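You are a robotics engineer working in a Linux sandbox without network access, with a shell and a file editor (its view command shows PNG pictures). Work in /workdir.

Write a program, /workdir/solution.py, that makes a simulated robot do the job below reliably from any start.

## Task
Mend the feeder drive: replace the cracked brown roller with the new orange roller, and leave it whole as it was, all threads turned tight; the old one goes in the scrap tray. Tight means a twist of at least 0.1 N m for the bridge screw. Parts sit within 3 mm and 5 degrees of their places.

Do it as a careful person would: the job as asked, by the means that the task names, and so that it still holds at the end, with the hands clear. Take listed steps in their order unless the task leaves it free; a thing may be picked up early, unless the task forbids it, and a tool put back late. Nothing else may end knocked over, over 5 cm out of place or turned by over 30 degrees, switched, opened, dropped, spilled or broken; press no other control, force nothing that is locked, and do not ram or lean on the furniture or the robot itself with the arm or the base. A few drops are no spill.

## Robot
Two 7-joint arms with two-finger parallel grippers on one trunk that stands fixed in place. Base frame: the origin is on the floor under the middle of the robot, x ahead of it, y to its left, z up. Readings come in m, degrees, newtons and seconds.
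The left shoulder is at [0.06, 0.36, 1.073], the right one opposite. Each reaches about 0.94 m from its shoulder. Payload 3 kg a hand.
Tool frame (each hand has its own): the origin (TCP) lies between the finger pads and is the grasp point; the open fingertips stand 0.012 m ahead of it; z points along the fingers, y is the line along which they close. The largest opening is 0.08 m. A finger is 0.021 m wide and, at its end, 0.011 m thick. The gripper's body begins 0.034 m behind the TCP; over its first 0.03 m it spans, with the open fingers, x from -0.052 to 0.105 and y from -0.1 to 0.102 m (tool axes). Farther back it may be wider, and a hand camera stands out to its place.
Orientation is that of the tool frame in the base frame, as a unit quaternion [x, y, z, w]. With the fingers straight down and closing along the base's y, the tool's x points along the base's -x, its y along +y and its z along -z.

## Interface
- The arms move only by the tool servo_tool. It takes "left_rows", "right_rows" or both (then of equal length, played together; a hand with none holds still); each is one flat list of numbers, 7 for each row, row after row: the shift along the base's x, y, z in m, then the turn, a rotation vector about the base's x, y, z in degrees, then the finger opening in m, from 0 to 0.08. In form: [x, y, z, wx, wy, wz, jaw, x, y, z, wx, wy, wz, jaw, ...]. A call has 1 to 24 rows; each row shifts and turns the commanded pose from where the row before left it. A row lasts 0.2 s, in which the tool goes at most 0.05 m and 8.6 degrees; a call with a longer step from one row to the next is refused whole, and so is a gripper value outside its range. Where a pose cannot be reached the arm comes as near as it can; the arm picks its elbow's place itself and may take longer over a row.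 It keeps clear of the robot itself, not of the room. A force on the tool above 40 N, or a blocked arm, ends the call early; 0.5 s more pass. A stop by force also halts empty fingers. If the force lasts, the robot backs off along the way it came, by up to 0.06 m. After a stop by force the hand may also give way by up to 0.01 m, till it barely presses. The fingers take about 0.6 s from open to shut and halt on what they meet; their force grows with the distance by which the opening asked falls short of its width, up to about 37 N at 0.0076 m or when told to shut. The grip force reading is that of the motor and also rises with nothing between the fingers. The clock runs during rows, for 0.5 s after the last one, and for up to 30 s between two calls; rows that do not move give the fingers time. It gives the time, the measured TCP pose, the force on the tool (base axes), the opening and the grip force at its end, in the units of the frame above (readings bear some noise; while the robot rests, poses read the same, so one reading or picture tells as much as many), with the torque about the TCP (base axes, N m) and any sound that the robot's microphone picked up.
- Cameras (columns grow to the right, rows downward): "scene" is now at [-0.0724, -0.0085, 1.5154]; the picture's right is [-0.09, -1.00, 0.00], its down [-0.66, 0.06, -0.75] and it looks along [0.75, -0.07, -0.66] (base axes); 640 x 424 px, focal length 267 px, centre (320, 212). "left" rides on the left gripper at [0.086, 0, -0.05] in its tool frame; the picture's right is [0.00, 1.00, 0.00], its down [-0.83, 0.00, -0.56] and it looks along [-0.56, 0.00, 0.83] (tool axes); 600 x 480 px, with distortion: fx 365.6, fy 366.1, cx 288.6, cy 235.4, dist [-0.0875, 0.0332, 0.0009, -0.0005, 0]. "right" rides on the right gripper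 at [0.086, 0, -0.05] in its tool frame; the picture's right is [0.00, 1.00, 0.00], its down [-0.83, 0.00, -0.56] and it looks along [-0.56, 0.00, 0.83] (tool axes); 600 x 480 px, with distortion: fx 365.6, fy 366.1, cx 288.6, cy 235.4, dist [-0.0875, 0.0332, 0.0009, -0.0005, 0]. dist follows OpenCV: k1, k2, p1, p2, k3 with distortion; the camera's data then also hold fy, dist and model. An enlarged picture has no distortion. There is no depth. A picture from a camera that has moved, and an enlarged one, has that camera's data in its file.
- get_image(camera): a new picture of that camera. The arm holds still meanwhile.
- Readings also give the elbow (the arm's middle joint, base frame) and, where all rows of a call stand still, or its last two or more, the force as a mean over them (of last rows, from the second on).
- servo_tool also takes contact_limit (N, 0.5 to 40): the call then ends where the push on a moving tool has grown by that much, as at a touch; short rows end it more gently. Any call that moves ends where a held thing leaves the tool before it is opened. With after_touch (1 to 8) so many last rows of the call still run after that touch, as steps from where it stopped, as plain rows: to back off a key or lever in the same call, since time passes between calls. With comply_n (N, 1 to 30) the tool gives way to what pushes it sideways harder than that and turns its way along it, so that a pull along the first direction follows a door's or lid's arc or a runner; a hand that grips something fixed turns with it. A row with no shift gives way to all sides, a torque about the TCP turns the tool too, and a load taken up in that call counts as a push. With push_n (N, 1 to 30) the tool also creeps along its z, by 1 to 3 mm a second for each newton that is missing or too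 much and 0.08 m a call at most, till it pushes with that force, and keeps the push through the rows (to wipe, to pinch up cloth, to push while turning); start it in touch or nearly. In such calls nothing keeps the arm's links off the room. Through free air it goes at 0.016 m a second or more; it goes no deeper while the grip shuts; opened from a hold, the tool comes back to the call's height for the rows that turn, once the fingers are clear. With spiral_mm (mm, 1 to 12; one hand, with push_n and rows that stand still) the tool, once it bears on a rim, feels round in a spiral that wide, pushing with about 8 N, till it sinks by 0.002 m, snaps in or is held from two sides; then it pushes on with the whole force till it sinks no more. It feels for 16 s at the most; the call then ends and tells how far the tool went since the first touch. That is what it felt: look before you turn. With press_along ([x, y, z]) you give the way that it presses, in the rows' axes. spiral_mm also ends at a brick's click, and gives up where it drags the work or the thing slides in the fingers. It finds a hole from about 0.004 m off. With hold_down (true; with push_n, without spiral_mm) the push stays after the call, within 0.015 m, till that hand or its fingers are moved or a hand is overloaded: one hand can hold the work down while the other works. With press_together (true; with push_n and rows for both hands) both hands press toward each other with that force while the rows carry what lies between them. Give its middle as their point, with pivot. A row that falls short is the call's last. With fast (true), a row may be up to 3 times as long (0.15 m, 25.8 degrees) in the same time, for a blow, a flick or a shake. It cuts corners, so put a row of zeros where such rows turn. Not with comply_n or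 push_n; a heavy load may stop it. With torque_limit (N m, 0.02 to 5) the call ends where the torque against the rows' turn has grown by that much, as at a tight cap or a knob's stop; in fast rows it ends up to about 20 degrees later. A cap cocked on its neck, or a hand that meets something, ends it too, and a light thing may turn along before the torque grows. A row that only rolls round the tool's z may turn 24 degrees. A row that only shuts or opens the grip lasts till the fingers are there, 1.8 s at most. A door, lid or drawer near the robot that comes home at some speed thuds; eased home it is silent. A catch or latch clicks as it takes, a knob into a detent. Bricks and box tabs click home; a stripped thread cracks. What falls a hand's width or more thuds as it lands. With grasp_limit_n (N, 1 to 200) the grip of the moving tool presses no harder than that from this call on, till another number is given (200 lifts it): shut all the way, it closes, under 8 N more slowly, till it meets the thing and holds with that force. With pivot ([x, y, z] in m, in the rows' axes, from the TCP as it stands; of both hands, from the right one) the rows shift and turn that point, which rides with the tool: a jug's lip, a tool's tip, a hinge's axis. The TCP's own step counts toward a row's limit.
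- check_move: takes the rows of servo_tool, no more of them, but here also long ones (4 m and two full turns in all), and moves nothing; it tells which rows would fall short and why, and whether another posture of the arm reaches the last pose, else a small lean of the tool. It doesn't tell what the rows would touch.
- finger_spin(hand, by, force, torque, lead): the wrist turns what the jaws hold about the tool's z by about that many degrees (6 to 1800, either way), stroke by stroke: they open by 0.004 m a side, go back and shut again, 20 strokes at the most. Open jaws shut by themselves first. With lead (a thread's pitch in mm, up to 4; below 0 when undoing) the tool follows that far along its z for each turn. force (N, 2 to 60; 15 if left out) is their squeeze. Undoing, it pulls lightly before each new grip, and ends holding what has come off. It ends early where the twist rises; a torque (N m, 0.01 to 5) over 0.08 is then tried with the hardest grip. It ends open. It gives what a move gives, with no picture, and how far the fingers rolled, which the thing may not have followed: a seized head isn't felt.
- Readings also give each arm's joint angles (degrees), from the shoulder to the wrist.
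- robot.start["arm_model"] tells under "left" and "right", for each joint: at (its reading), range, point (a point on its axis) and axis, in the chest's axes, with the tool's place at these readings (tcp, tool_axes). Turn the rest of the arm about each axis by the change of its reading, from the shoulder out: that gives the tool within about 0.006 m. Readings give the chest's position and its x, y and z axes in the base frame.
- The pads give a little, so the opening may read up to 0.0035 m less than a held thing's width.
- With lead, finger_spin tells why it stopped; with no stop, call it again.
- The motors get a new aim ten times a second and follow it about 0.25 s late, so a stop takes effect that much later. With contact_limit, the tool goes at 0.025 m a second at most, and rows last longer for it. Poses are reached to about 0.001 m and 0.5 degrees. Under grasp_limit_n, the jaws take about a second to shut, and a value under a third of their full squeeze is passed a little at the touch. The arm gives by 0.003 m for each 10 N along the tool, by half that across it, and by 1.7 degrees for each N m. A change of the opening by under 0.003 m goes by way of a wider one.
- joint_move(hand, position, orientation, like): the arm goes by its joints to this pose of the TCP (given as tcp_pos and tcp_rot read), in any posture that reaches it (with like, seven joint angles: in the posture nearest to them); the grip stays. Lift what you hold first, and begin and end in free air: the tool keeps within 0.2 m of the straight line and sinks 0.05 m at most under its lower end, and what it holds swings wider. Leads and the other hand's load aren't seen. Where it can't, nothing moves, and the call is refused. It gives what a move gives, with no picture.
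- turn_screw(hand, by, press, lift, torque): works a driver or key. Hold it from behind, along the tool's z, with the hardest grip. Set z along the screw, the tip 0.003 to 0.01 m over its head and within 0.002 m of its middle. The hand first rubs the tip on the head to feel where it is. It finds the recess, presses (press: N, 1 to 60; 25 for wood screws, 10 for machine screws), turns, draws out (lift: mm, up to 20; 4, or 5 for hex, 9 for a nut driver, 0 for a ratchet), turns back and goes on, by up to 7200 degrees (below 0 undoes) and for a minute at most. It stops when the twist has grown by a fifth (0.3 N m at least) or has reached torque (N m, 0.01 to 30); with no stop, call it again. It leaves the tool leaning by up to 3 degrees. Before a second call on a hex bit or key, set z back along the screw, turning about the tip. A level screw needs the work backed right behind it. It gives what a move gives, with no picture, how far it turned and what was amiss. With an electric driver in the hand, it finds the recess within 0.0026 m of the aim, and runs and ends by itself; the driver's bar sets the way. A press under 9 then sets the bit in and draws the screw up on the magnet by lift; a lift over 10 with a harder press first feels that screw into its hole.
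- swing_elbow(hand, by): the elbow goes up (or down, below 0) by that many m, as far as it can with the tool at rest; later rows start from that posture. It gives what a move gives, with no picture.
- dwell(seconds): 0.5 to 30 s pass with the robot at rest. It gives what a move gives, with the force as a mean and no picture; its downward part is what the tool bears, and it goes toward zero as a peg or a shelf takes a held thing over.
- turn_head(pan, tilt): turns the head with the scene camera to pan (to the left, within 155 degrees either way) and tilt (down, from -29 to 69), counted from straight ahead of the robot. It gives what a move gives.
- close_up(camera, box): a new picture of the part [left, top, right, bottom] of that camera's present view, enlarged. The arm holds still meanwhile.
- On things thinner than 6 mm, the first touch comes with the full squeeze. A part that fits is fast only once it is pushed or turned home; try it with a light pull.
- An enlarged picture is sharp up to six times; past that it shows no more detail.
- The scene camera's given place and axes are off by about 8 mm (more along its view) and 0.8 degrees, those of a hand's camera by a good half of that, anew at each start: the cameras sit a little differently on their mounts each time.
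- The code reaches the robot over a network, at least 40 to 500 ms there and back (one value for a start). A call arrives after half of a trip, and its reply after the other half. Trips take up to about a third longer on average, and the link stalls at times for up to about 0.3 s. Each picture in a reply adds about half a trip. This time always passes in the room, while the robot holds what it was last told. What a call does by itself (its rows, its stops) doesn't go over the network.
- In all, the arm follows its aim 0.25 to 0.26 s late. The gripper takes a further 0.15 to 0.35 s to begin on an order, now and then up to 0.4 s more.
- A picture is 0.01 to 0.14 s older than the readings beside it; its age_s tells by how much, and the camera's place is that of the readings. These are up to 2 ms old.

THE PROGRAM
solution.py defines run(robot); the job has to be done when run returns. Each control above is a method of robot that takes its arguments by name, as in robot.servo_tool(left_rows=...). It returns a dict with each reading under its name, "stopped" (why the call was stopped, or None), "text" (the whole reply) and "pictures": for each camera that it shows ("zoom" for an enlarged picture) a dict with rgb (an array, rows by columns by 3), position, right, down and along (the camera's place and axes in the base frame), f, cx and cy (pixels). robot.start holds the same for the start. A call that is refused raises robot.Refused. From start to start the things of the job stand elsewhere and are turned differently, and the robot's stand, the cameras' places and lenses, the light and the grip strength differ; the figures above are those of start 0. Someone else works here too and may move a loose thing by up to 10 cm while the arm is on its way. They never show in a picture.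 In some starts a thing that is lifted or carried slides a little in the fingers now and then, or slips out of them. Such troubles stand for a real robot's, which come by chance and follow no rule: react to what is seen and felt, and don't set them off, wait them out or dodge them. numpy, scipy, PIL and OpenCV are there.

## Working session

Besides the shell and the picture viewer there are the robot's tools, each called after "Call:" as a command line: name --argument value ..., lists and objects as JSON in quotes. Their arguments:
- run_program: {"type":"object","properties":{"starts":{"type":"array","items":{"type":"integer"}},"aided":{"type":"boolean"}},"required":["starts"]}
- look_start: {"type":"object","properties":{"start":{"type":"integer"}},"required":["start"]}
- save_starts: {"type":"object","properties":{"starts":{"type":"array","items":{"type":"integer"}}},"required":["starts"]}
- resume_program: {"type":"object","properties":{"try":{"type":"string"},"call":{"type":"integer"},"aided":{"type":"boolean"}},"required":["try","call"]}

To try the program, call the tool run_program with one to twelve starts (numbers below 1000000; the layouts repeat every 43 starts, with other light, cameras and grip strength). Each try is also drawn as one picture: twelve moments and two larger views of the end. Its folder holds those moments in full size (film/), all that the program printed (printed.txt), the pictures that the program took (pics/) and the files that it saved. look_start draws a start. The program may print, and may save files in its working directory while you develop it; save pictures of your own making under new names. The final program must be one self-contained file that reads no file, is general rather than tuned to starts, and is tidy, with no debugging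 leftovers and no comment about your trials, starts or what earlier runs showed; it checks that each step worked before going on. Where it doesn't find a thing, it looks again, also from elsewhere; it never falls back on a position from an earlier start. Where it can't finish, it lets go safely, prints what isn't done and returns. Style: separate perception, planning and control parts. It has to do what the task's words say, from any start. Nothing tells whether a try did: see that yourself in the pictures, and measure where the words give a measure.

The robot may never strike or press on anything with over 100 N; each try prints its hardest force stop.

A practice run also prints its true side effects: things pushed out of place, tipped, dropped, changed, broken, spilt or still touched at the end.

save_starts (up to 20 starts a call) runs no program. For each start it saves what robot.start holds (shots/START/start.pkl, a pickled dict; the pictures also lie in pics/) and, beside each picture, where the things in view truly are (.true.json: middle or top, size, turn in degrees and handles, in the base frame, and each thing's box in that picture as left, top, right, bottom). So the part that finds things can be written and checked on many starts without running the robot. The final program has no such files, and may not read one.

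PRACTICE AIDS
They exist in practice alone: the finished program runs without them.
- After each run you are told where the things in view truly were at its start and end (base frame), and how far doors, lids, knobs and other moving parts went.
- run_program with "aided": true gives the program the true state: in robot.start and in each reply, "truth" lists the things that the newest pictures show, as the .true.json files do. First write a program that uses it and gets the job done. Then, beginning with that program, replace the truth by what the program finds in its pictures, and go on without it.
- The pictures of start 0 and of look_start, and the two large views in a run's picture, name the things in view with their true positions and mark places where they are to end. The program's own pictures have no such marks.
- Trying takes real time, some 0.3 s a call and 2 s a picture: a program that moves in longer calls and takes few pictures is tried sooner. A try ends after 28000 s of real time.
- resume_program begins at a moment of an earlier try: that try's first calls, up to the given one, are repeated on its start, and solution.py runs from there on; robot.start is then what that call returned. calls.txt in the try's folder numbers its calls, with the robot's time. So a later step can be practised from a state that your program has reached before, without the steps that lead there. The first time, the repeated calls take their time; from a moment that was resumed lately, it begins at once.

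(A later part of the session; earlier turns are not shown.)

```bash
cd /workdir; ls; ls dev runs 2>/dev/null | head -80; wc -l src/*; cat dev/L.sh; cat dev/b.sh
```

```text
__pycache__
dev
m.png
m1.png
m2.png
mont.py
o.txt
pics
reach.py
runs
shots
solution.py
src
start0
truth20.txt
dev:
G.sh
L.sh
M.py
S.py
T.sh
b.sh
core.py
data.py
debug.py
e1.py
e2.py
e3.py
e5.py
ed.py
fingers.pkl
last.sh
lib.py
log.txt
run17.py
src_039
src_044
t1.py
t10.py
t11.py
t12.py
t13.py
t14.py
t15.py
t16.py
t17.py
t18.py
t2.py
t20.py
t21.py
t22.py
t23.py
t24.py
t25.py
t26.py
t27.py
t28.py
t29.py
t3.py
t4.py
t5.py
t6.py
t7.py
t8.py
t9.py
vis.py
x.sh
xlib.py

runs:
002_start2
003_start2
004_start2
005_start5
006_start5
007_start5
008_start5
009_start5
010_start5
011_start5
012_start5
013_start5
014_start5
015_start19
015_start5
015_start7
016_start5
017_start5
018_start5
019_start5
020_start5
021_start5
022_start5
023_start5
024_start5
  103 src/1_geometry.py
  126 src/2_things.py
  463 src/3_perception.py
  242 src/4_planning.py
  181 src/5_control.py
  539 src/6_job.py
 1654 total
#!/bin/bash
# L.sh run [from] [to] : log lines between two call numbers
f=$(ls -d /workdir/runs/$1 2>/dev/null || ls -d /workdir/runs/$1* | tail -1)/log.txt
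awk -v a=${2:-0} -v b=${3:-99999} -v T=${T:-0} '/^[0-9]+ /{n=$1} n>=a && n<=b && (T || !/^ +T:/)' $f | cut -c1-${W:-210}
#!/bin/bash
cd /workdir; cat src/[1-6]_*.py > solution.py; [ "$1" = final ] || cat dev/debug.py $1 >> solution.py; python3 -m py_compile solution.py && wc -l solution.py
```

```bash
cd /workdir; cat src/6_job.py
```

```text
# ======================================================================================================================
# The job
# ======================================================================================================================

class Job:
    """The steps. Each starts from what is known to be done, so that it can be tried again after a setback."""

    def __init__(self, robot):
        self.robot = robot
        self.layout = Layout()
        self.places, self.stack = self.layout.places, self.layout.stack
        self.left, self.right = (Hand(robot, side, self.layout) for side in ("left", "right"))
        self.head_error = np.zeros(3)
        self.head_view = None
        self.home = None  # where the drive stood before it was pulled near
        self.threaded = set(SCREWS)
        self.turned = dict.fromkeys(SCREWS, 0)  # how far the fingers have run each screw in
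        self.tight = set()
        self.holster = None  # the hand's pose when it took the screwdriver
        self.doubted = []  # places where a lost part was looked for

    def steps(self):
        return [("look over the bench", self.look_over_bench),
                ("bring the drive within reach", self.pull_drive_near),
                ("take out the first screw", lambda: self.take_out(SCREWS[0])),
                ("take out the second screw", lambda: self.take_out(SCREWS[1])),
                ("take off the bridge", lambda: self.take_off(BRIDGE)),
                ("take off the spacer", lambda: self.take_off(SPACER)),
                ("take off the cracked roller", lambda: self.take_off(OLD_ROLLER)),
                ("put the cracked roller in the scrap tray", self.scrap_old_roller),
                ("put on the new roller", lambda: self.put_on(NEW_ROLLER)),
                ("put on the spacer", lambda: self.put_on(SPACER)),
                ("put on the bridge", lambda: self.put_on(BRIDGE)),
                ("put in the first screw", lambda: self.put_in(SCREWS[0])),
                ("put in the second screw", lambda: self.put_in(SCREWS[1])),
                ("tighten the screws", self.tighten_screws),
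                ("put the screwdriver back", self.return_driver),
                ("put the drive back in its place", lambda: self.slide_drive(self.home))]

    def run(self):
        undone = []
        for name, step in self.steps():
            if undone or not self.attempt(name, step):
                undone.append(name)
        self.leave()
        print("Not done: " + "; ".join(undone) if undone else "The feeder drive is mended.")

    def attempt(self, name, step):
        for setbacks in range(5):
            try:
                if setbacks:
                    self.recover()
                step()
                return True
            except (Setback, self.robot.Refused) as setback:
                print(f"Trying to {name}: {setback}")
        return False

    def recover(self):
        for hand in (self.left, self.right):
            self.withdraw(hand)

    def withdraw(self, hand):
        """Takes a hand up and away from the work, and lays down a part that it holds."""
        hand.aim = hand.measured
        if hand.load is None:
            hand.grip(hand.jaw or min(0.08, max(hand.gap + 0.01, 0.019)))
        if hand.height < 0.3:
            hand.move(raised(hand.aim, 0.09 if hand.load is DRIVER else 0.05), 0.01)
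        if isinstance(hand.load, Part):
            self.lay_down(hand)

    def leave(self):
        tidying = [self.return_driver] if self.right.load is DRIVER else []
        for action in (self.recover, *tidying, self.left.park, self.right.park):
            try:
                action()
            except (Setback, self.robot.Refused) as setback:
                print(f"While leaving: {setback}")

    # ---- Finding things

    @property
    def drive(self):
        return self.places[DRIVE]

    def overviews(self):
        """Views of the bench: from the head, then from the hands held high."""
        self.left.park()
        self.right.park()
        if self.head_view is None:
            self.robot.turn_head(pan=-4, tilt=44)
            self.head_view = View(self.robot.get_image(camera="scene")["pictures"]["scene"])
        corners = self.head_view.project(grid((0.55, 1.05), (-0.55, 0.42), BENCH))
        box = np.clip([corners.min(axis=0) - 10, corners.max(axis=0) + 10], 0, self.head_view.size)
        view = View(self.robot.close_up(camera="scene", box=box.ravel().tolist())["pictures"]["zoom"])
        view.frame[:3, 3] -= self.head_error
        yield view
        for hand, y in ((self.right, -0.35), (self.right, -0.05), (self.left, 0.25)):
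            hand.travel(upright((0.55, y, 1.12), 0))
            view = hand.look()
            hand.park()
            yield view

    def survey(self, things):
        missing = list(things)
        for count, view in enumerate(self.overviews()):
            for thing in list(missing):
                found = spot(view, thing)
                if found is not None:
                    self.places[thing] = found
                    missing.remove(thing)
            if count == 0 and self.places:
                self.layout.clutter = clutter(view, self.places)
            if not missing:
                return
        raise Setback("can't see the " + " or the ".join(thing.name for thing in missing))

    def look_over_bench(self):
        self.survey([DRIVE, TRAY, DRIVER, NEW_ROLLER])
        seen = self.drive
        self.calibrate()
        error = (seen - self.drive)[:3, 3] * (1, 1, 0)
        if norm(error) < 0.045:
            self.head_error += error
        self.survey([TRAY, DRIVER, NEW_ROLLER])

    def calibrate(self):
        """Sets the right camera's tilt on the hand by the drive, which stands level, and its place by the pads."""
        hand, ups = self.right, []
        hand.travel(self.drive @ upright((0, -0.05, 0.25), 90), 0.06)
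        self.places[DRIVE] = need(spot(hand.look(), DRIVE, around(self.drive, 0.13)), "the drive isn't where it was")
        for yaw in (75, 105):
            tools = [self.drive @ upright((0, -0.042, z), yaw) for z in (0.145, 0.17, 0.2)]
            hand.travel(need(self.layout.roomiest("right", tools, hand.jaw), "the drive is out of reach"))
            picture = hand.picture()
            view = hand.view_of(picture)
            in_camera = inv(view.frame) @ need(find_drive(view, self.drive, True, 1.2), "the drive isn't where it was")
            ups.append((in_camera[:3, 2], hand.aim[2, :3]))
            up_in_camera, up_in_tool = np.mean(ups, axis=0)
            hand.mount[:3, :3] = align(hand.mount[:3, :3] @ up_in_camera, up_in_tool) @ hand.mount[:3, :3]
            hand.register(picture)
            self.places[DRIVE] = levelled(hand.aim @ hand.mount @ in_camera)

    def notice(self, view):
        """Notes where the waiting new roller lies, if it happens to be in view."""
        if NEW_ROLLER in self.places:
            seen = spot(view, NEW_ROLLER, around(self.places[NEW_ROLLER], 0.12))
            if seen is not None and confirm(view, NEW_ROLLER, seen) is not None:
                self.places[NEW_ROLLER] = seen

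    def sight_drive(self, tool, jaw=None):
        """Takes the right hand to a pose given in the drive's frame, and from there measures where the drive is."""
        for _ in range(3):
            before = self.drive
            self.right.travel(need(leaned("right", before @ tool), "the drive is out of reach"), jaw)
            view = self.right.look()
            self.notice(view)
            self.places[DRIVE] = levelled(need(find_drive(view, before, BRIDGE in self.stack), "lost sight of the drive"))
            if norm((self.drive - before)[:3, 3]) < 0.01 and abs(yaw_of(inv(before) @ self.drive)) < 4:
                return view
        raise Setback("the drive doesn't stay put")

    # ---- Sliding the drive by the bridge's knob

    def pull_drive_near(self):
        self.home = self.drive if self.home is None else self.home
        self.slide_drive(self.layout.work_place())

    def slide_drive(self, goal):
        hand, knob = self.right, BRIDGE.seat @ grasp_of(BRIDGE)
        for _ in range(3):
            if norm((goal - self.drive)[:2, 3]) < 0.008:
                return
            self.sight_drive(raised(knob, 0.05), BRIDGE.jaw)
            shift = pose((goal - self.drive)[:3, 3] * (1, 1, 0))
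            ends = [need(leaned("right", tool), "the drive is out of reach")
                    for tool in (self.drive @ knob, shift @ self.drive @ knob)]
            tool = pose(ends[0][:3, 3], max(ends, key=lean_of)[:3, :3])
            hand.move(raised(tool, 0.025))
            hand.descend(tool, BRIDGE)
            hand.pinch("knob", BRIDGE.width)
            hand.move(raised(hand.aim, 0.003), rest=0)
            hand.feel(shift @ hand.aim, 20)
            hand.move(raised(hand.aim, -0.003), rest=0)
            self.places[DRIVE] = pose(hand.aim[:3, 3] - tool[:3, 3]) @ self.drive
            hand.grip(BRIDGE.jaw)
            self.sight_drive(raised(knob, 0.05))
        raise Setback("the drive won't slide")

    # ---- Turning the screws with the fingers

    def straddle(self, screw, roll):
        """Puts the open fingers round a screw's head, just over the bridge, the wrist rolled so far from its middle."""
        hand = self.right
        self.sight_drive(upright((0, 0, 0.115), 90), screw.jaw)
        hand.move(upright(apply(self.drive @ screw.seat, (0, 0, 0.038)), hand.yaw))
        hand.roll(hand.roll_to_middle + roll)
        hand.trim(raised(hand.aim, -0.01))
        touched = hand.feel(raised(hand.aim, -0.017), 3, 0.0015)
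        if not touched or hand.aim[2, 3] - self.drive[2, 3] > BRIDGE_TOP + 0.016:
            raise Setback("the fingers don't get round the screw")
        hand.move(raised(hand.aim, 0.0009), rest=0)

    def screw_holds(self):
        """Pulls lightly at the screw in the fingers."""
        hand, start = self.right, self.right.aim
        holds = hand.feel(raised(start, 0.004), 3, 0.001)
        hand.move(start, rest=0)
        return holds

    def swing_back(self, screw, start):
        """Lets go of a screw and takes the fingers back to where a stroke starts, clear of the bridge."""
        hand = self.right
        hand.grip(screw.jaw)
        hand.arrive([hand.row((0, 0, 0.003))] + hand.rows_to_roll(hand_yaw("right", start) - hand.yaw) +
                    [hand.row((start - raised(hand.aim, 0.003))[:3, 3]), hand.row()], start)

    def leave_screw(self, screw):
        hand = self.right
        hand.grip(screw.jaw)
        hand.move(raised(hand.aim, 0.03), rest=0)
        hand.roll(hand_yaw("right", self.drive @ grasp_of(screw)) - hand.yaw)

    def undo(self, screw):
        hand = self.right
        self.straddle(screw, -STROKE / 2)
        start = hand.aim
        for strokes in range(1, 11):
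            hand.pinch(screw.name, screw.width)
            hand.roll(STROKE, LEAD)
            if strokes >= 6 and not self.screw_holds():
                self.threaded.discard(screw)
                return self.leave_screw(screw)
            self.swing_back(screw, raised(start, LEAD * min(strokes, 2)))
        raise Setback("it doesn't come out")

    def run_in(self, screw):
        hand = self.right
        self.straddle(screw, STROKE / 2)
        start = raised(hand.aim, LEAD / 2)
        for _ in range(14):
            self.swing_back(screw, raised(start, LEAD * np.clip((THREAD - self.turned[screw]) / STROKE, 0, 2)))
            hand.pinch(screw.name, screw.width)
            hand.play(hand.rows_to_roll(-STROKE, -LEAD), torque_limit=0.11)
            stroke = hand_yaw("right", start) - hand.yaw
            self.turned[screw] += stroke
            if self.turned[screw] > THREAD + 700 or (self.turned[screw] > THREAD and stroke < 100):
                break
        holds = self.screw_holds()
        self.leave_screw(screw)
        if not holds:
            self.turned[screw] = 0
            raise Setback("it doesn't take its thread")
        self.threaded.add(screw)

    def take_out(self, screw):
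        if screw in self.threaded:
            self.undo(screw)
        self.take_off(screw)

    def put_in(self, screw):
        self.put_on(screw)
        self.run_in(screw)

    # ---- Moving the parts

    def leads(self, hand, part, last):
        """Places where a loose part may be: where it was last, then whatever looks like it from farther away."""
        if part in self.places:
            yield last
        for yaw in (0, 90):
            tool = upright((*last[:2, 3], BENCH + 0.2), yaw * HANDEDNESS[hand.side]) @ pose((0.08, 0, 0))
            tool[0, 3] -= max(0, overreach(hand.side, tool[:3, 3]))
            hand.travel(tool, 0.08)
            yield from self.likenesses(hand.look(), part, around(last, 0.18))
        for view in self.overviews():
            yield from self.likenesses(view, part, around(last, 0.3))

    def unlike_others(self, view, part):
        """A view in which the things that might be taken for a part are masked."""
        others = {thing: place for thing, place in self.layout.everything([part]).items() if thing not in (DRIVE, BRIDGE, TRAY)}
        view.clear[cv2.dilate(silhouettes(view, {BLOCK: self.drive, **others}), np.ones((9, 9), np.uint8)) > 0] = 0
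        return view

    def likenesses(self, view, part, area):
        self.unlike_others(view, part)
        for _ in range(2):
            found = spot(view, part, area, self.doubted)
            if found is not None:
                self.doubted.append(found[:2, 3])
                yield found

    def measure(self, hand, part):
        """A loose part's pose as the hand over it sees it, or None."""
        place, small = self.places[part], part in SCREWS
        view = hand.look_closely(apply(place, part.waist)) if small else hand.look()
        found = confirm(view, part, place)
        if found is not None:
            return found
        found = spot(self.unlike_others(hand.look() if small else view, part), part, around(place, 0.05))
        point = colour_spot(part, place) if found is None else apply(found, (0, 0, 0.75 * part.height))
        return locate(hand.look_closely(point) if small else view, part, point, self.drive)

    def find(self, hand, part, jaw):
        """Finds a loose part and leaves the open hand over it."""
        last = self.places.get(part, flat((*hand.aim[:2, 3], BENCH)))
        for place in self.leads(hand, part, last):
            for _ in range(4):
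                self.places[part] = place
                tool = self.layout.grasp(hand.side, part, jaw)
                if tool is None:
                    break
                hand.travel(self.layout.above(hand_shape(jaw), raised(tool, 0.15 if part is FALLEN else 0.05)), jaw)
                place, before = self.measure(hand, part), place
                if place is None:
                    break
                if agree(part, place, before):
                    self.places[part] = place
                    return
        self.places[part] = last
        raise Setback(f"can't find the {part.name}")

    def pick_up(self, hand, part):
        jaw = part.jaw + 0.01
        self.find(hand, part, jaw)
        tool = need(self.layout.grasp(hand.side, part, jaw), f"the {part.name} is out of reach")
        hand.travel(raised(tool, 0.025))
        hand.descend(tool, part)
        hand.pinch(part.name, part.width)
        hand.load, hand.held = part, held_as(part, self.places.pop(part), hand.actual)
        self.doubted.clear()
        hand.move(raised(hand.aim, 0.012), 0.01, rest=0)

    def lay_down(self, hand):
        """Stands the held part on a free spot; only the cracked roller goes where the left hand can take it over."""
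        part = hand.load

        def cost(points):
            beyond = overreach("left", points) - 0.06
            return 20 * np.maximum(0, beyond) if part is OLD_ROLLER else 0.5 * (beyond < 0.03)

        shape = hand_shape(part.jaw + 0.01) + footprint(part, hand.held)
        tool = need(self.layout.free_spot(hand.side, shape, setting_down(part, hand.held), hand.aim, cost), "no room on the bench")
        hand.travel(raised(tool, 0.024))
        hand.feel(raised(tool, -0.006), 5)
        if hand.aim[2, 3] - tool[2, 3] > 0.006:
            self.layout.block(tool, 0.03)
            raise Setback(f"something is in the way of the {part.name}")
        hand.release(part.jaw)
        self.places[part] = flat((*apply(tool @ hand.held, part.waist)[:2], BENCH), yaw_of(tool @ hand.held))
        hand.move(raised(hand.aim, 0.04), rest=0)

    def take_off(self, part):
        hand, grasp = self.right, part.seat @ grasp_of(part)
        if part in self.stack:
            self.sight_drive(at_height(grasp, 0.115 if BRIDGE in self.stack else 0.09), part.jaw)
            hand.move(raised(self.drive @ grasp, 0.03), rest=0)
            hand.descend(self.drive @ grasp, part)
            hand.pinch(part.name, part.width)
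            held = held_as(part, self.drive @ part.seat, hand.actual)
            if hand.feel(raised(hand.aim, 0.004), 7):
                self.threaded |= {part} & set(SCREWS)
                raise Setback(f"the {part.name} doesn't lift")
            hand.load, hand.held = part, held
            self.stack.remove(part)
            hand.feel(raised(hand.aim, part.mouth - part.seat[2, 3] + 0.004), 10)
        else:
            self.pick_up(hand, part)
        self.lay_down(hand)

    def put_on(self, part):
        hand = self.right
        if part in self.stack:
            return
        self.pick_up(hand, part)
        for _ in range(4):
            if lean_of(hand.held) > 4:
                self.lay_down(hand)
                self.pick_up(hand, part)
        over_pin, hover = part.mouth - part.seat[2, 3], 0.022 if part is BRIDGE else 0.012
        view = self.sight_drive(raised(part.seat, over_pin + hover) @ inv(hand.held))
        hand.held = need(fit_held(view, part, hand.aim, hand.held), f"the {part.name} has shifted in the fingers")
        if lean_of(hand.held) > 8:
            raise Setback(f"the {part.name} has tipped in the fingers")
        for seated in tries(self.drive @ part.seat @ inv(hand.held), 0.0019):
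            hand.trim(raised(seated, over_pin + 0.003))
            hand.feel(raised(seated, -0.004), 7, 0.003, comply_n=2)
            if hand.aim[2, 3] - seated[2, 3] < min(0.003, over_pin / 2):
                hand.release(part.jaw)
                self.stack.append(part)
                return hand.move(raised(hand.aim, 0.04), 0.01, rest=0)
            hand.feel(at_height(hand.aim, seated[2, 3] + over_pin + 0.003), 10, comply_n=2)
        raise Setback(f"the {part.name} doesn't go on its pin")

    def scrap_old_roller(self):
        hand = self.left
        self.right.park()
        self.pick_up(hand, OLD_ROLLER)
        for height in (0.12, 0.05):
            tool = need(self.layout.over("left", TRAY, height, OLD_ROLLER.jaw), "the tray is out of reach")
            hand.travel(tool)
            if height > 0.1:
                self.places[TRAY] = need(spot(hand.look(), TRAY, around(self.places[TRAY], 0.13)), "the tray isn't where it was")
        hand.feel(at_height(tool, BENCH + OLD_ROLLER.grip), 4)
        hand.release(OLD_ROLLER.jaw)
        hand.travel(raised(tool, 0.05))
        scrapped = holds_roller(hand.look(), self.places[TRAY])
        hand.park()
        if not scrapped:
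            self.places[OLD_ROLLER] = self.places[TRAY]
            raise Setback("the cracked roller isn't in the tray")

    # ---- The screwdriver

    def sight_driver(self):
        """Measures where the screwdriver stands in its holder, after standing it there if it has fallen."""
        hand = self.right
        for _ in range(4):
            before = self.places[DRIVER] = self.places.pop(HOLDER, self.places.get(DRIVER))
            tool = need(self.layout.over("right", DRIVER, DRIVER_GRIP, 0.06), "the screwdriver is out of reach")
            hand.travel(raised(tool, 0.06), 0.06)
            view = hand.look()
            guess = spot(view, DRIVER, around(before, 0.04))
            found = None if guess is None else fit_cap(view, guess)
            if found is None:
                self.places[HOLDER] = self.places.pop(DRIVER)
                self.retrieve_driver()
            else:
                self.places[DRIVER] = found
                if norm((found - before)[:3, 3]) < 0.01:
                    return pose(apply(found, (0, 0, DRIVER_GRIP)), tool[:3, :3])
        raise Setback("the screwdriver doesn't stand in its holder")

    def take_driver(self):
        """Draws the screwdriver from its holder; returns its tip in the tool's frame."""
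        hand, tool = self.right, self.sight_driver()
        hand.move(raised(tool, 0.045), rest=0)
        hand.descend(tool, DRIVER)
        hand.pinch(DRIVER.name, 0.0295)
        self.holster = hand.actual
        self.places[HOLDER] = self.places.pop(DRIVER)
        hand.load, hand.held = DRIVER, pose((0, 0, DRIVER_GRIP - 0.003))
        hand.feel(raised(hand.aim, 0.09), 15, comply_n=3)
        tip = self.measure_tip()
        self.places[HOLDER] = flat((*apply(self.holster, tip * (DRIVER_GRIP - HOLDER_TOP) / tip[2])[:2], BENCH))
        return tip

    def measure_tip(self):
        """Finds the tip in the tool's frame: its direction from the camera, its depth by a touch on the bare bench."""
        hand = self.right
        length = hand.held[2, 3]
        bare = [(x, 0, length, 0.012) for x in (0, -0.02, -0.04)] + hand_shape(0.03)
        tool = need(self.layout.free_spot("right", bare, upright((0, 0, BENCH + length), 0), hand.aim), "no room on the bench")
        hand.travel(raised(tool, 0.015))
        guess = apply(hand.aim, hand.held[:3, 3])
        view = hand.look_closely(guess)
        ray = hand.aim[:3, :3].T @ view.ray(need(tip_pixel(view, guess), "can't see the screwdriver's tip"))
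        if not hand.feel(raised(tool, -0.008), 3, 0.002):
            raise Setback("the screwdriver's tip doesn't reach the bench")
        camera = hand.mount[:3, 3]
        hand.held = pose(camera + ray * (hand.height - camera[2]) / ray[2])
        hand.move(raised(hand.aim, 0.02), rest=0)
        return hand.held[:3, 3]

    def tighten_screws(self):
        for screw in SCREWS:
            for _ in range(5):
                if screw not in self.tight:
                    self.tighten(screw)
            if screw not in self.tight:
                raise Setback("a screw doesn't get tight")

    def tighten(self, screw):
        """One stroke: the tip drops into the recess as it turns, and goes on in small steps till the twist is there."""
        hand, u, pressing = self.right, screw.seat[0, 3], {"push_n": 10, "hold_down": True}
        tip = self.measure_tip() if hand.load is DRIVER else self.take_driver()
        self.sight_drive(axis_upright(tip, (u, 0, 0.075), 110))
        hand.move(axis_upright(tip, apply(self.drive, (u, 0, HEAD_TOP + 0.008)), 130))
        hand.trim(raised(hand.aim, -0.005))
        hand.play([hand.row()] * 6, **pressing)
        hand.play(hand.rows_to_roll(-110, step=8), torque_limit=0.2, **pressing)
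        for _ in range(10):
            hand.play(hand.rows_to_roll(-6) + [hand.row()] * 3, **pressing)
            if hand.reading("moment")[2] > TWIST:
                self.tight.add(screw)
                break
        hand.play(hand.rows_to_roll(3) + [hand.row()] * 2, **pressing)
        if hand.feel(raised(hand.aim, 0.015), 16, 0.005):
            raise Setback("the screwdriver sticks in the screw")

    def holster_driver(self, bottom):
        """Lowers the held screwdriver into its holder, toward a pose of the hand. Tells whether it went in."""
        hand = self.right
        for tool in tries(bottom, 0.005):
            hand.move(at_height(tool, hand.aim[2, 3]))
            over = hand.aim
            hand.feel(tool, 7, comply_n=2)
            if hand.aim[2, 3] - tool[2, 3] < 0.02:
                hand.release(0.06)
                self.places[DRIVER] = self.places.pop(HOLDER)
                hand.move(hand.aim @ pose((0, 0, -0.06)), rest=0)
                return True
            hand.feel(at_height(hand.aim, over[2, 3]), 15, comply_n=3)
        return False

    def retrieve_driver(self):
        """Takes the fallen screwdriver across its handle, and tips the hand to stand it in its holder."""
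        hand, hole = self.right, self.places[HOLDER][:3, 3]
        self.pick_up(hand, FALLEN)
        for _ in range(3):
            if apply(hand.held, FALLEN_TIP)[2] < 0 or not is_flat(hand.aim @ hand.held):
                self.lay_down(hand)
                self.pick_up(hand, FALLEN)
        tip = apply(hand.held, FALLEN_TIP)
        bottom = axis_upright(tip, hole + (0, 0, 0.02), heading(hole[:2] - SHOULDERS["right"]) + 180 * (tip[0] < 0))
        aloft = upright((0.58, hole[1], BENCH + 0.32), hand_yaw("right", bottom))
        hand.travel(at_height(aloft, BENCH + 0.06))
        hand.move(aloft)
        hand.move(raised(bottom, HOLDER_TOP))
        stands = self.holster_driver(bottom)
        hand.move(raised(hand.aim, 0.06))
        hand.move(aloft)
        if not stands:
            raise Setback("the screwdriver doesn't go into its holder")

    def return_driver(self):
        hand = self.right
        if hand.load is DRIVER:
            tip = self.measure_tip()
            bottom = axis_upright(tip, self.places[HOLDER][:3, 3] - (0, 0, 0.002), hand_yaw("right", self.holster))
            hand.travel(raised(bottom, HOLDER_TOP + 0.02))
            if not self.holster_driver(bottom):
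                raise Setback("the screwdriver doesn't go into its holder")
        self.sight_driver()


def run(robot):
    Job(robot).run()
```

```bash
cd /workdir; cat src/5_control.py; cat src/4_planning.py
```

```text
# ======================================================================================================================
# Control
# ======================================================================================================================

class Setback(Exception):
    """A step didn't work out. It may be tried again after a fresh look."""


def need(value, lack):
    if value is None:
        raise Setback(lack)
    return value


class Hand:
    """One arm with its gripper and its camera."""

    def __init__(self, robot, side, layout):
        self.robot, self.side, self.layout = robot, side, layout
        self.reply = robot.start
        self.aim = self.measured
        self.jaw = min(0.08, self.gap)
        self.load, self.held = None, None  # the thing in the fingers, and its pose in the tool's frame
        self.mount = inv(self.aim) @ View(robot.start["pictures"][side]).frame
        self.register(robot.start["pictures"][side])

    # ---- Readings

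    def reading(self, name):
        return np.array(self.reply[f"{self.side}_{name}"], float)

    @property
    def measured(self):
        return pose(self.reading("tcp_pos"), Rotation.from_quat(self.reading("tcp_rot")).as_matrix())

    @property
    def actual(self):
        """Where the hand most likely is: the arm misses its aim by more than the readings are off."""
        return pose(0.2 * self.aim[:3, 3] + 0.8 * self.measured[:3, 3], self.measured[:3, :3])

    @property
    def gap(self):
        return float(self.reading("finger_gap"))

    @property
    def height(self):
        return self.aim[2, 3] - BENCH

    @property
    def yaw(self):
        return hand_yaw(self.side, self.aim)

    @property
    def roll_to_middle(self):
        """The turn about the vertical that brings the right wrist to the middle of its range."""
        return self.reading("joint angles")[6] - np.mean(self.robot.start["arm_model"][self.side]["range"][6])

    # ---- The camera

    def register(self, picture):
        """Sets the camera's place on the hand by where the finger pads show in a picture."""
        pads = fit_pads(View(picture, self.mount), np.eye(4), self.gap)
        if pads is not None:
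            self.mount = inv(pads) @ self.mount

    def picture(self):
        self.aim = self.actual
        return self.robot.get_image(camera=self.side)["pictures"][self.side]

    def view_of(self, picture):
        view = View(picture, self.aim @ self.mount)
        view.mask_fingers(self.aim, self.gap)
        return view

    def look(self):
        return self.view_of(self.picture())

    def look_closely(self, point):
        middle = View(self.robot.start["pictures"][self.side], self.aim @ self.mount).project(point)
        middle = np.clip(middle, (100, 80), (500, 400))
        box = np.r_[middle - (100, 80), middle + (100, 80)]
        return View(self.robot.close_up(camera=self.side, box=box.tolist())["pictures"]["zoom"], self.aim @ self.mount)

    # ---- Motion

    def play(self, rows, **options):
        """Plays rows; tells whether they ran to their end."""
        for first in range(0, len(rows), 24):
            batch = np.array(rows[first:first + 24])
            self.reply = self.robot.servo_tool(**{f"{self.side}_rows": batch.ravel().tolist()}, **options)
            for row in batch:
                self.aim = pose(self.aim[:3, 3] + row[:3], twist(row[:6])[:3, :3] @ self.aim[:3, :3])
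            yielded = options.keys() & {"comply_n", "push_n"} or "out of reach" in self.reply["text"]
            if yielded or self.reply["stopped"]:
                self.aim = self.measured
            self.check_load()
            if self.reply["stopped"]:
                return False
        return True

    def row(self, shift=(0, 0, 0), rotation=(0, 0, 0)):
        return np.r_[shift, rotation, self.jaw]

    def rows_between(self, start, end, step):
        poses = [start] + glide(self.side, start, end, step)
        return [self.row(after[:3, 3] - before[:3, 3],
                         Rotation.from_matrix(after[:3, :3] @ before[:3, :3].T).as_rotvec(degrees=True))
                for before, after in zip(poses, poses[1:])]

    def rows_to_roll(self, angle, rise=0, step=24):
        count = int(abs(angle) / step) + 1
        return [self.row((0, 0, rise / count), (0, 0, angle / count))] * count

    def arrive(self, rows, target):
        if not self.play(rows):
            raise Setback(f"the {self.side} hand was stopped on its way")
        if 0.002 < norm(self.aim[:3, 3] - target[:3, 3]) < 0.03:
            self.play(self.rows_between(self.aim, target, 0.01) + [self.row()])
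        if norm(self.measured[:3, 3] - target[:3, 3]) > 0.01:
            raise Setback(f"the {self.side} hand can't get where it should")

    def move(self, target, step=0.02, rest=1):
        self.arrive(self.rows_between(self.aim, target, step) + [self.row()] * rest, target)

    def trim(self, target):
        """Goes to a pose, and then takes up what the arm has missed it by."""
        self.move(target, 0.01)
        self.aim = self.actual
        self.move(target, rest=0)

    def travel(self, target, jaw=None):
        """Goes to a pose in free air, over whatever is in the way."""
        jaw = self.jaw if jaw is None else jaw
        shape = hand_shape(max(jaw, self.gap))
        if self.load is not None:
            shape += [(*self.held[:3, 3], 0.01)] if self.load is DRIVER else footprint(self.load, self.held)
        heights = self.aim[2, 3], target[2, 3]
        floor = min(heights) if self.load else min(max(heights), BENCH + 0.2)
        corners, rows = [self.aim] + self.layout.route(self.side, shape, self.aim, target, floor), []
        for start, end in zip(corners, corners[1:]):
            rows += self.rows_between(start, end, 0.02 if self.load else 0.03)
            self.jaw = jaw
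        self.arrive(rows + [self.row()] * 2, target)

    def feel(self, target, force, step=0.004, **options):
        """Goes gently toward a pose; tells whether it met something on the way."""
        return not self.play(self.rows_between(self.aim, target, step), contact_limit=force, **options)

    def descend(self, target, thing):
        """Brings the open fingers down round a thing."""
        self.feel(target, 5)
        if self.aim[2, 3] - target[2, 3] > 0.0035:
            raise Setback(f"something is in the way of the {thing.name}")

    def roll(self, angle, rise=0):
        self.arrive(self.rows_to_roll(angle, rise), raised(self.aim, rise))

    def park(self):
        self.travel(upright((0.45, -0.45 * HANDEDNESS[self.side], 1.08), 0))

    # ---- The fingers

    def grip(self, jaw):
        self.jaw = jaw
        self.play([self.row()] * 2)

    def pinch(self, thing, width):
        self.grip(0)
        if abs(self.gap - width) > 0.003:
            raise Setback(f"the fingers missed the {thing}")

    def release(self, jaw):
        self.load = None
        self.grip(jaw)

    def check_load(self):
        if self.load is not None and self.gap < 0.004:
            lost, self.load = self.load, None
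            raise Setback(f"the {lost.name} slipped out of the fingers")


# ======================================================================================================================
# Planning
# ======================================================================================================================

DOWN = np.diag([-1.0, 1, -1])
SHOULDERS = {"left": np.array([0.06, 0.36]), "right": np.array([0.06, -0.36])}
HANDEDNESS = {"left": -1, "right": 1}
REACH = 0.76  # from the shoulder, for an upright hand with some bend left in the arm
WRIST = 0.21  # from the grasp point back to the wrist
LEAN = 32  # how far a hand may be tipped with its fingertips on the bench
FINGERTIPS = grid((-0.0105, 0.0105), 0, 0.012)


def upright(position, yaw):
    return pose(position, turn("z", yaw) @ DOWN)


def hand_yaw(side, tool):
    """The hand's turn about the vertical, counted through the range that its wrist can roll."""
    return wrap(heading(tool[:2, 1]) - 90, heading(tool[:2, 3] - SHOULDERS[side]) + 45 * HANDEDNESS[side])


def grasp_of(part):
    """The tool's pose in the frame of a part that it holds."""
    return upright((0, 0, part.grip), 90)


def overreach(side, points):
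    return norm(np.asarray(points)[..., :2] - SHOULDERS[side], axis=-1) - REACH


def reaches(side, tool):
    return overreach(side, apply(tool, (0, 0, -WRIST))) < 0.023


def tipped(tool, angle):
    return tool @ pose(rotation=turn("y", angle))


def leans(side, tool, step=3):
    """The pose, tipped ever more about the fingers' closing line, wherever that has the wrist within reach."""
    tools = [tipped(tool, angle) for angle in sorted(range(-24, 25, step), key=abs)]
    return [tool for tool in tools if reaches(side, tool)]


def leaned(side, tool):
    return next(iter(leans(side, tool)), None)


def handy(side, yaws):
    """Those of some yaws that the wrist rolls to with ease, the easiest first."""
    yaws = wrap(np.asarray(yaws) * HANDEDNESS[side], 65)
    return [yaw * HANDEDNESS[side] for yaw in sorted(yaws, key=lambda yaw: abs(yaw - 10)) if -70 < yaw < 200]


def grasp_on(part, place, yaw, pitch):
    """The hand's pose with a part's waist between the pads, or as near to that as the fingertips can get down."""
    rotation = tipped(upright((0, 0, 0), yaw), pitch)[:3, :3]
    if part is BRIDGE:
        rotation = align(rotation[:, 1], place[:3, 0] * np.sign(place[:3, 0] @ rotation[:, 1])) @ rotation
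    tool = pose(apply(place, part.waist), rotation) @ pose((0, 0, -BITE))
    if part is BRIDGE:
        tool = pose(place[:3, 2] * max(0, 0.0085 - apply(inv(place) @ tool, FINGERTIPS)[:, 2].min())) @ tool
    elif pitch:
        tool = tool @ pose((np.clip(sunk(tool, part.lowest(place)) / tool[2, 0], -0.005, 0.005), 0, 0))
    return raised(tool, sunk(tool, part.lowest(place)))


def sunk(tool, floor):
    return max(0, floor + 0.0005 - apply(tool, FINGERTIPS)[:, 2].min())


def held_as(part, place, tool):
    """A part's pose in the tool's frame once the fingers have squared it up and centred it between them."""
    held = inv(tool) @ place
    held = held @ flat((0, 0, 0), wrap(heading(-held[1]), 0, 180 if part is FALLEN else 360))
    return pose(-apply(held, part.waist) * (0, 1, 0)) @ held


def setting_down(part, held):
    """The hand's pose that sets a held part down at the origin, as nearly upright as the hand can lean."""
    pitch = pitch_of(inv(held))
    tool = tipped(upright((0, 0, 0), 0), np.clip(pitch, -LEAN, LEAN))
    tool = pose(-apply(tool @ held, part.waist) * (1, 1, 0) + (0, 0, BENCH - part.lowest(tool @ held))) @ tool
    return raised(tool, sunk(tool, BENCH))


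def glide(side, start, end, step):
    """Poses from one to another, each within a row's travel of the one before."""
    yaws = np.array([hand_yaw(side, tool) for tool in (start, end)])
    leans = np.array([Rotation.from_matrix(turn("z", -yaw) @ tool[:3, :3] @ DOWN).as_rotvec(degrees=True)
                      for yaw, tool in zip(yaws, (start, end))])
    count = int(max(norm(end[:3, 3] - start[:3, 3]) / step, (np.ptp(yaws) + norm(leans[1] - leans[0])) / 8.2)) + 1
    return [flat(weights @ [start[:3, 3], end[:3, 3]], weights @ yaws) @ twist(np.r_[0, 0, 0, weights @ leans]) @ pose(rotation=DOWN)
            for weights in np.linspace((1, 0), (0, 1), count + 1)[1:]]


def tries(seated, step):
    """A hand pose that should seat a thing, and then others round it, mainly along the width of the fingers."""
    shifts = [step * np.array([i + j / 2, 0.87 * j, 0]) for i in range(-3, 4) for j in (-1, 0, 1)]
    shifts.sort(key=lambda shift: norm(shift * (1, 1.6, 0)))
    return [pose(turn("z", heading(seated[:, 1]) - 90) @ shift) @ seated for shift in shifts[:15]]


def at_height(tool, z):
    return raised(tool, z - tool[2, 3])


def axis_upright(tip, point, yaw):
    """The tool's pose that stands a held screwdriver upright with its tip on a point."""
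    rotation = turn("z", yaw) @ DOWN @ align(tip, (0, 0, 1))
    return pose(point - rotation @ tip, rotation)


# A shape is a list of discs (x, y, z, radius) that cover a body from below.

def hand_shape(jaw):
    fingers = [(0, side * (jaw / 2 + out), z, radius) for side in (1, -1)
               for out, z, radius in ((0.005, 0.012, 0.012), (0.015, -0.012, 0.015))]
    return fingers + [(x, y, -0.034, radius) for x, y, radius in
                      ((0, 0, 0.052), (0, 0.065, 0.042), (0, -0.065, 0.042), (0.075, 0, 0.035))] + [(0, 0, -0.15, 0.08)]


def footprint(thing, frame=np.eye(4)):
    lows, highs = thing.top[:, :2].min(axis=0), thing.top[:, :2].max(axis=0)
    radius = min(*highs, 0.02)
    spots = grid(*(np.linspace(low + radius, high - radius, int((high - low) / radius - 0.01)) for low, high in zip(lows, highs)), 0)
    return [(*point, radius) for point in apply(frame, spots)]


def cells_of(points):
    cells = np.rint((points[:, :2] - CELLS[0, 0, :2]) / CELL).astype(int)
    return tuple(np.clip(cells, 0, np.array(CELLS.shape[:2]) - 1).T)


class Layout:
    """Where the things stand, and the room that this leaves."""

    def __init__(self):
        self.places = {}
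        self.stack = [OLD_ROLLER, SPACER, BRIDGE, *SCREWS]  # the parts that are on the drive
        self.clutter = np.zeros(CELLS.shape[:2])

    def everything(self, without=()):
        """The poses of the things, those on the drive included."""
        places = {thing: frame for thing, frame in self.places.items() if thing not in without}
        if DRIVE in places:
            places.update({part: places[DRIVE] @ part.seat for part in self.stack if part not in without})
        return places

    def block(self, frame, radius):
        self.clutter[cells_of(apply(flat(frame[:3, 3]), disc(radius, 0)))] = LOW

    def room(self, shape, frames, without=(), floor=BENCH):
        """For each pose of a shape over a floor, the least sideways gap to anything that stands as high."""
        heights, frames = self.clutter.copy(), np.array(frames)
        for thing, frame in self.everything(without).items():
            points = apply(frame, thing.top)
            np.maximum.at(heights, cells_of(points), points[:, 2] - BENCH)
        discs = np.array(shape)
        points = (frames[:, None, :3, :3] @ discs[:, :3, None])[..., 0] + frames[:, None, :3, 3]
        levels = np.round((np.maximum(floor, points[..., 2] - 0.006) - BENCH) / 0.002) * 0.002
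        gaps = np.ones(levels.shape)
        for level in np.unique(levels[levels < heights.max()]):
            gaps[levels == level] = distance_transform_edt(heights <= level, sampling=CELL)[cells_of(points[levels == level])]
        return np.min(gaps - discs[:, 3], axis=1)

    def route(self, side, shape, start, end, floor):
        """The corners of a way to a pose. It keeps above a floor, and rises over whatever is in the way."""
        way, levels = [start] + glide(side, start, end, 0.01), floor + np.arange(0, 0.55, 0.035) ** 2
        blocked = self.room(shape, [at_height(tool, z) for z in levels for tool in way]) < 0.014
        heights = levels[blocked.reshape(len(levels), -1)[:-1].sum(axis=0)]
        heights = np.minimum(np.maximum.accumulate(heights), np.maximum.accumulate(heights[::-1])[::-1])
        corners = [at_height(start, heights[0])]
        for i in np.flatnonzero(np.diff(heights)):
            tool = way[i] if heights[i + 1] > heights[i] else way[i + 1]
            corners += [at_height(tool, heights[i]), at_height(tool, heights[i + 1])]
        return corners + [at_height(end, heights[-1]), end]

    def above(self, shape, tool):
        """A pose, raised as far as it takes to give a shape room."""
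        tools = [raised(tool, rise) for rise in np.arange(0, 0.25, 0.01)]
        return tools[np.argmax(self.room(shape, tools) > 0.003)]

    def roomiest(self, side, tools, jaw, without=()):
        """Of hand poses in order of liking, the first with room to spare or else the roomiest, leaned to be in reach."""
        tools = [leaning for tool in tools for leaning in leans(side, tool, 6)]
        if not tools:
            return None
        room = self.room(hand_shape(jaw), tools, without)
        return tools[np.argmax(np.minimum(room, 0.015) - 6e-4 * np.array([lean_of(tool) for tool in tools]))]

    def over(self, side, thing, height, jaw):
        """A hand pose at some height over a thing, turned any way."""
        point = apply(self.places[thing], (0, 0, height))
        return self.roomiest(side, [upright(point, yaw) for yaw in handy(side, range(0, 360, 15))], jaw, [thing])

    def grasp(self, side, part, jaw):
        """A hand pose on a loose part that has room, and from which the part can be stood upright."""
        place = self.places[part]
        if part.oblong:
            yaws = [yaw for turned in (90, 270) for yaw in handy(side, [yaw_of(place) + turned])]
        else:
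            yaws = handy(side, range(0, 360, 15) if abs(place[2, 2]) > 0.98 else heading(place[:, 2]) + np.array([0, 180]))
        tools = [grasp_on(part, place, yaw, pitch) for yaw in yaws for pitch in range(-LEAN, LEAN + 1, 8)]
        tools = [tool for tool in tools if reaches(side, tool)]
        if not tools:
            return None
        costs = [6e-4 * abs(pitch_of(tool)) + 9e-4 * max(0, lean_of(inv(tool) @ place) - LEAN - part.steady) for tool in tools]
        floor = BENCH if part.lowest(place) < BENCH + 0.008 else part.lowest(place) + 0.004
        return tools[np.argmax(np.minimum(self.room(hand_shape(jaw), tools, [part], floor), 0.015) - np.round(costs, 4))]

    def free_spot(self, side, shape, tool, near, cost=lambda points: 0):
        """Shifts and turns a hand pose to where a shape has room, close to a pose and well in from the bench's edge."""
        points = CELLS[::3, ::3].reshape(-1, 3) * (1, 1, 0)
        points = points[overreach(side, points) < 0]
        turns = np.arange(-180, 180, 30)
        yaws = handy(side, hand_yaw(side, near) + turns)
        tools = np.array([flat(point, yaw) @ tool for yaw in yaws for point in points])
        points = tools[:, :3, 3]
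        room = self.room(shape, tools)
        fits = (room > 0.004) & [reaches(side, tool) for tool in tools]
        inland = distance_transform_edt(self.clutter != NO_BENCH, sampling=CELL)[cells_of(points)]
        detour = norm(points[:, :2] - near[:2, 3], axis=1)
        detour += 5e-4 * np.abs(np.repeat(yaws, len(tools) // len(yaws)) - hand_yaw(side, near))
        stretch = np.maximum(0, overreach(side, points) + WRIST * abs(tool[2, 0]))
        scores = 12 * np.minimum(room, 0.03) + 3 * np.minimum(inland, 0.1) - detour - 3 * stretch - cost(points)
        return tools[fits][np.argmax(scores[fits])] if fits.any() else None

    def work_place(self):
        """The nearest place for the drive where the right hand can reach both screws and spin round them."""
        shifts = grid(*[np.arange(-0.14, 0.141, 0.01)] * 2, 0)
        drives = np.array([pose(shift) @ self.places[DRIVE] for shift in shifts])
        screws = drives[:, None, :3, :] @ np.array([(u, 0, 0, 1) for u in POSTS])[:, :, None]
        spare = -overreach("right", screws[..., 0]).max(axis=1) + 0.015
        spin = self.room([(u, 0, BRIDGE_TOP + 0.046, 0.11) for u in POSTS], drives, [DRIVE]) + 0.002
        ways = [[pose(shift * share) @ self.places[DRIVE] for shift in shifts] for share in np.linspace(0, 1, 8)]
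        slide = np.array([self.room(footprint(DRIVE), way, [DRIVE]) for way in ways])
        slide = 0.015 + np.minimum(slide - np.minimum(slide[0], 0.015), 0).min(axis=0)
        return drives[np.argmax(20 * np.minimum(np.min([spare, spin, slide], axis=0), 0.015) - norm(shifts, axis=1))]
```

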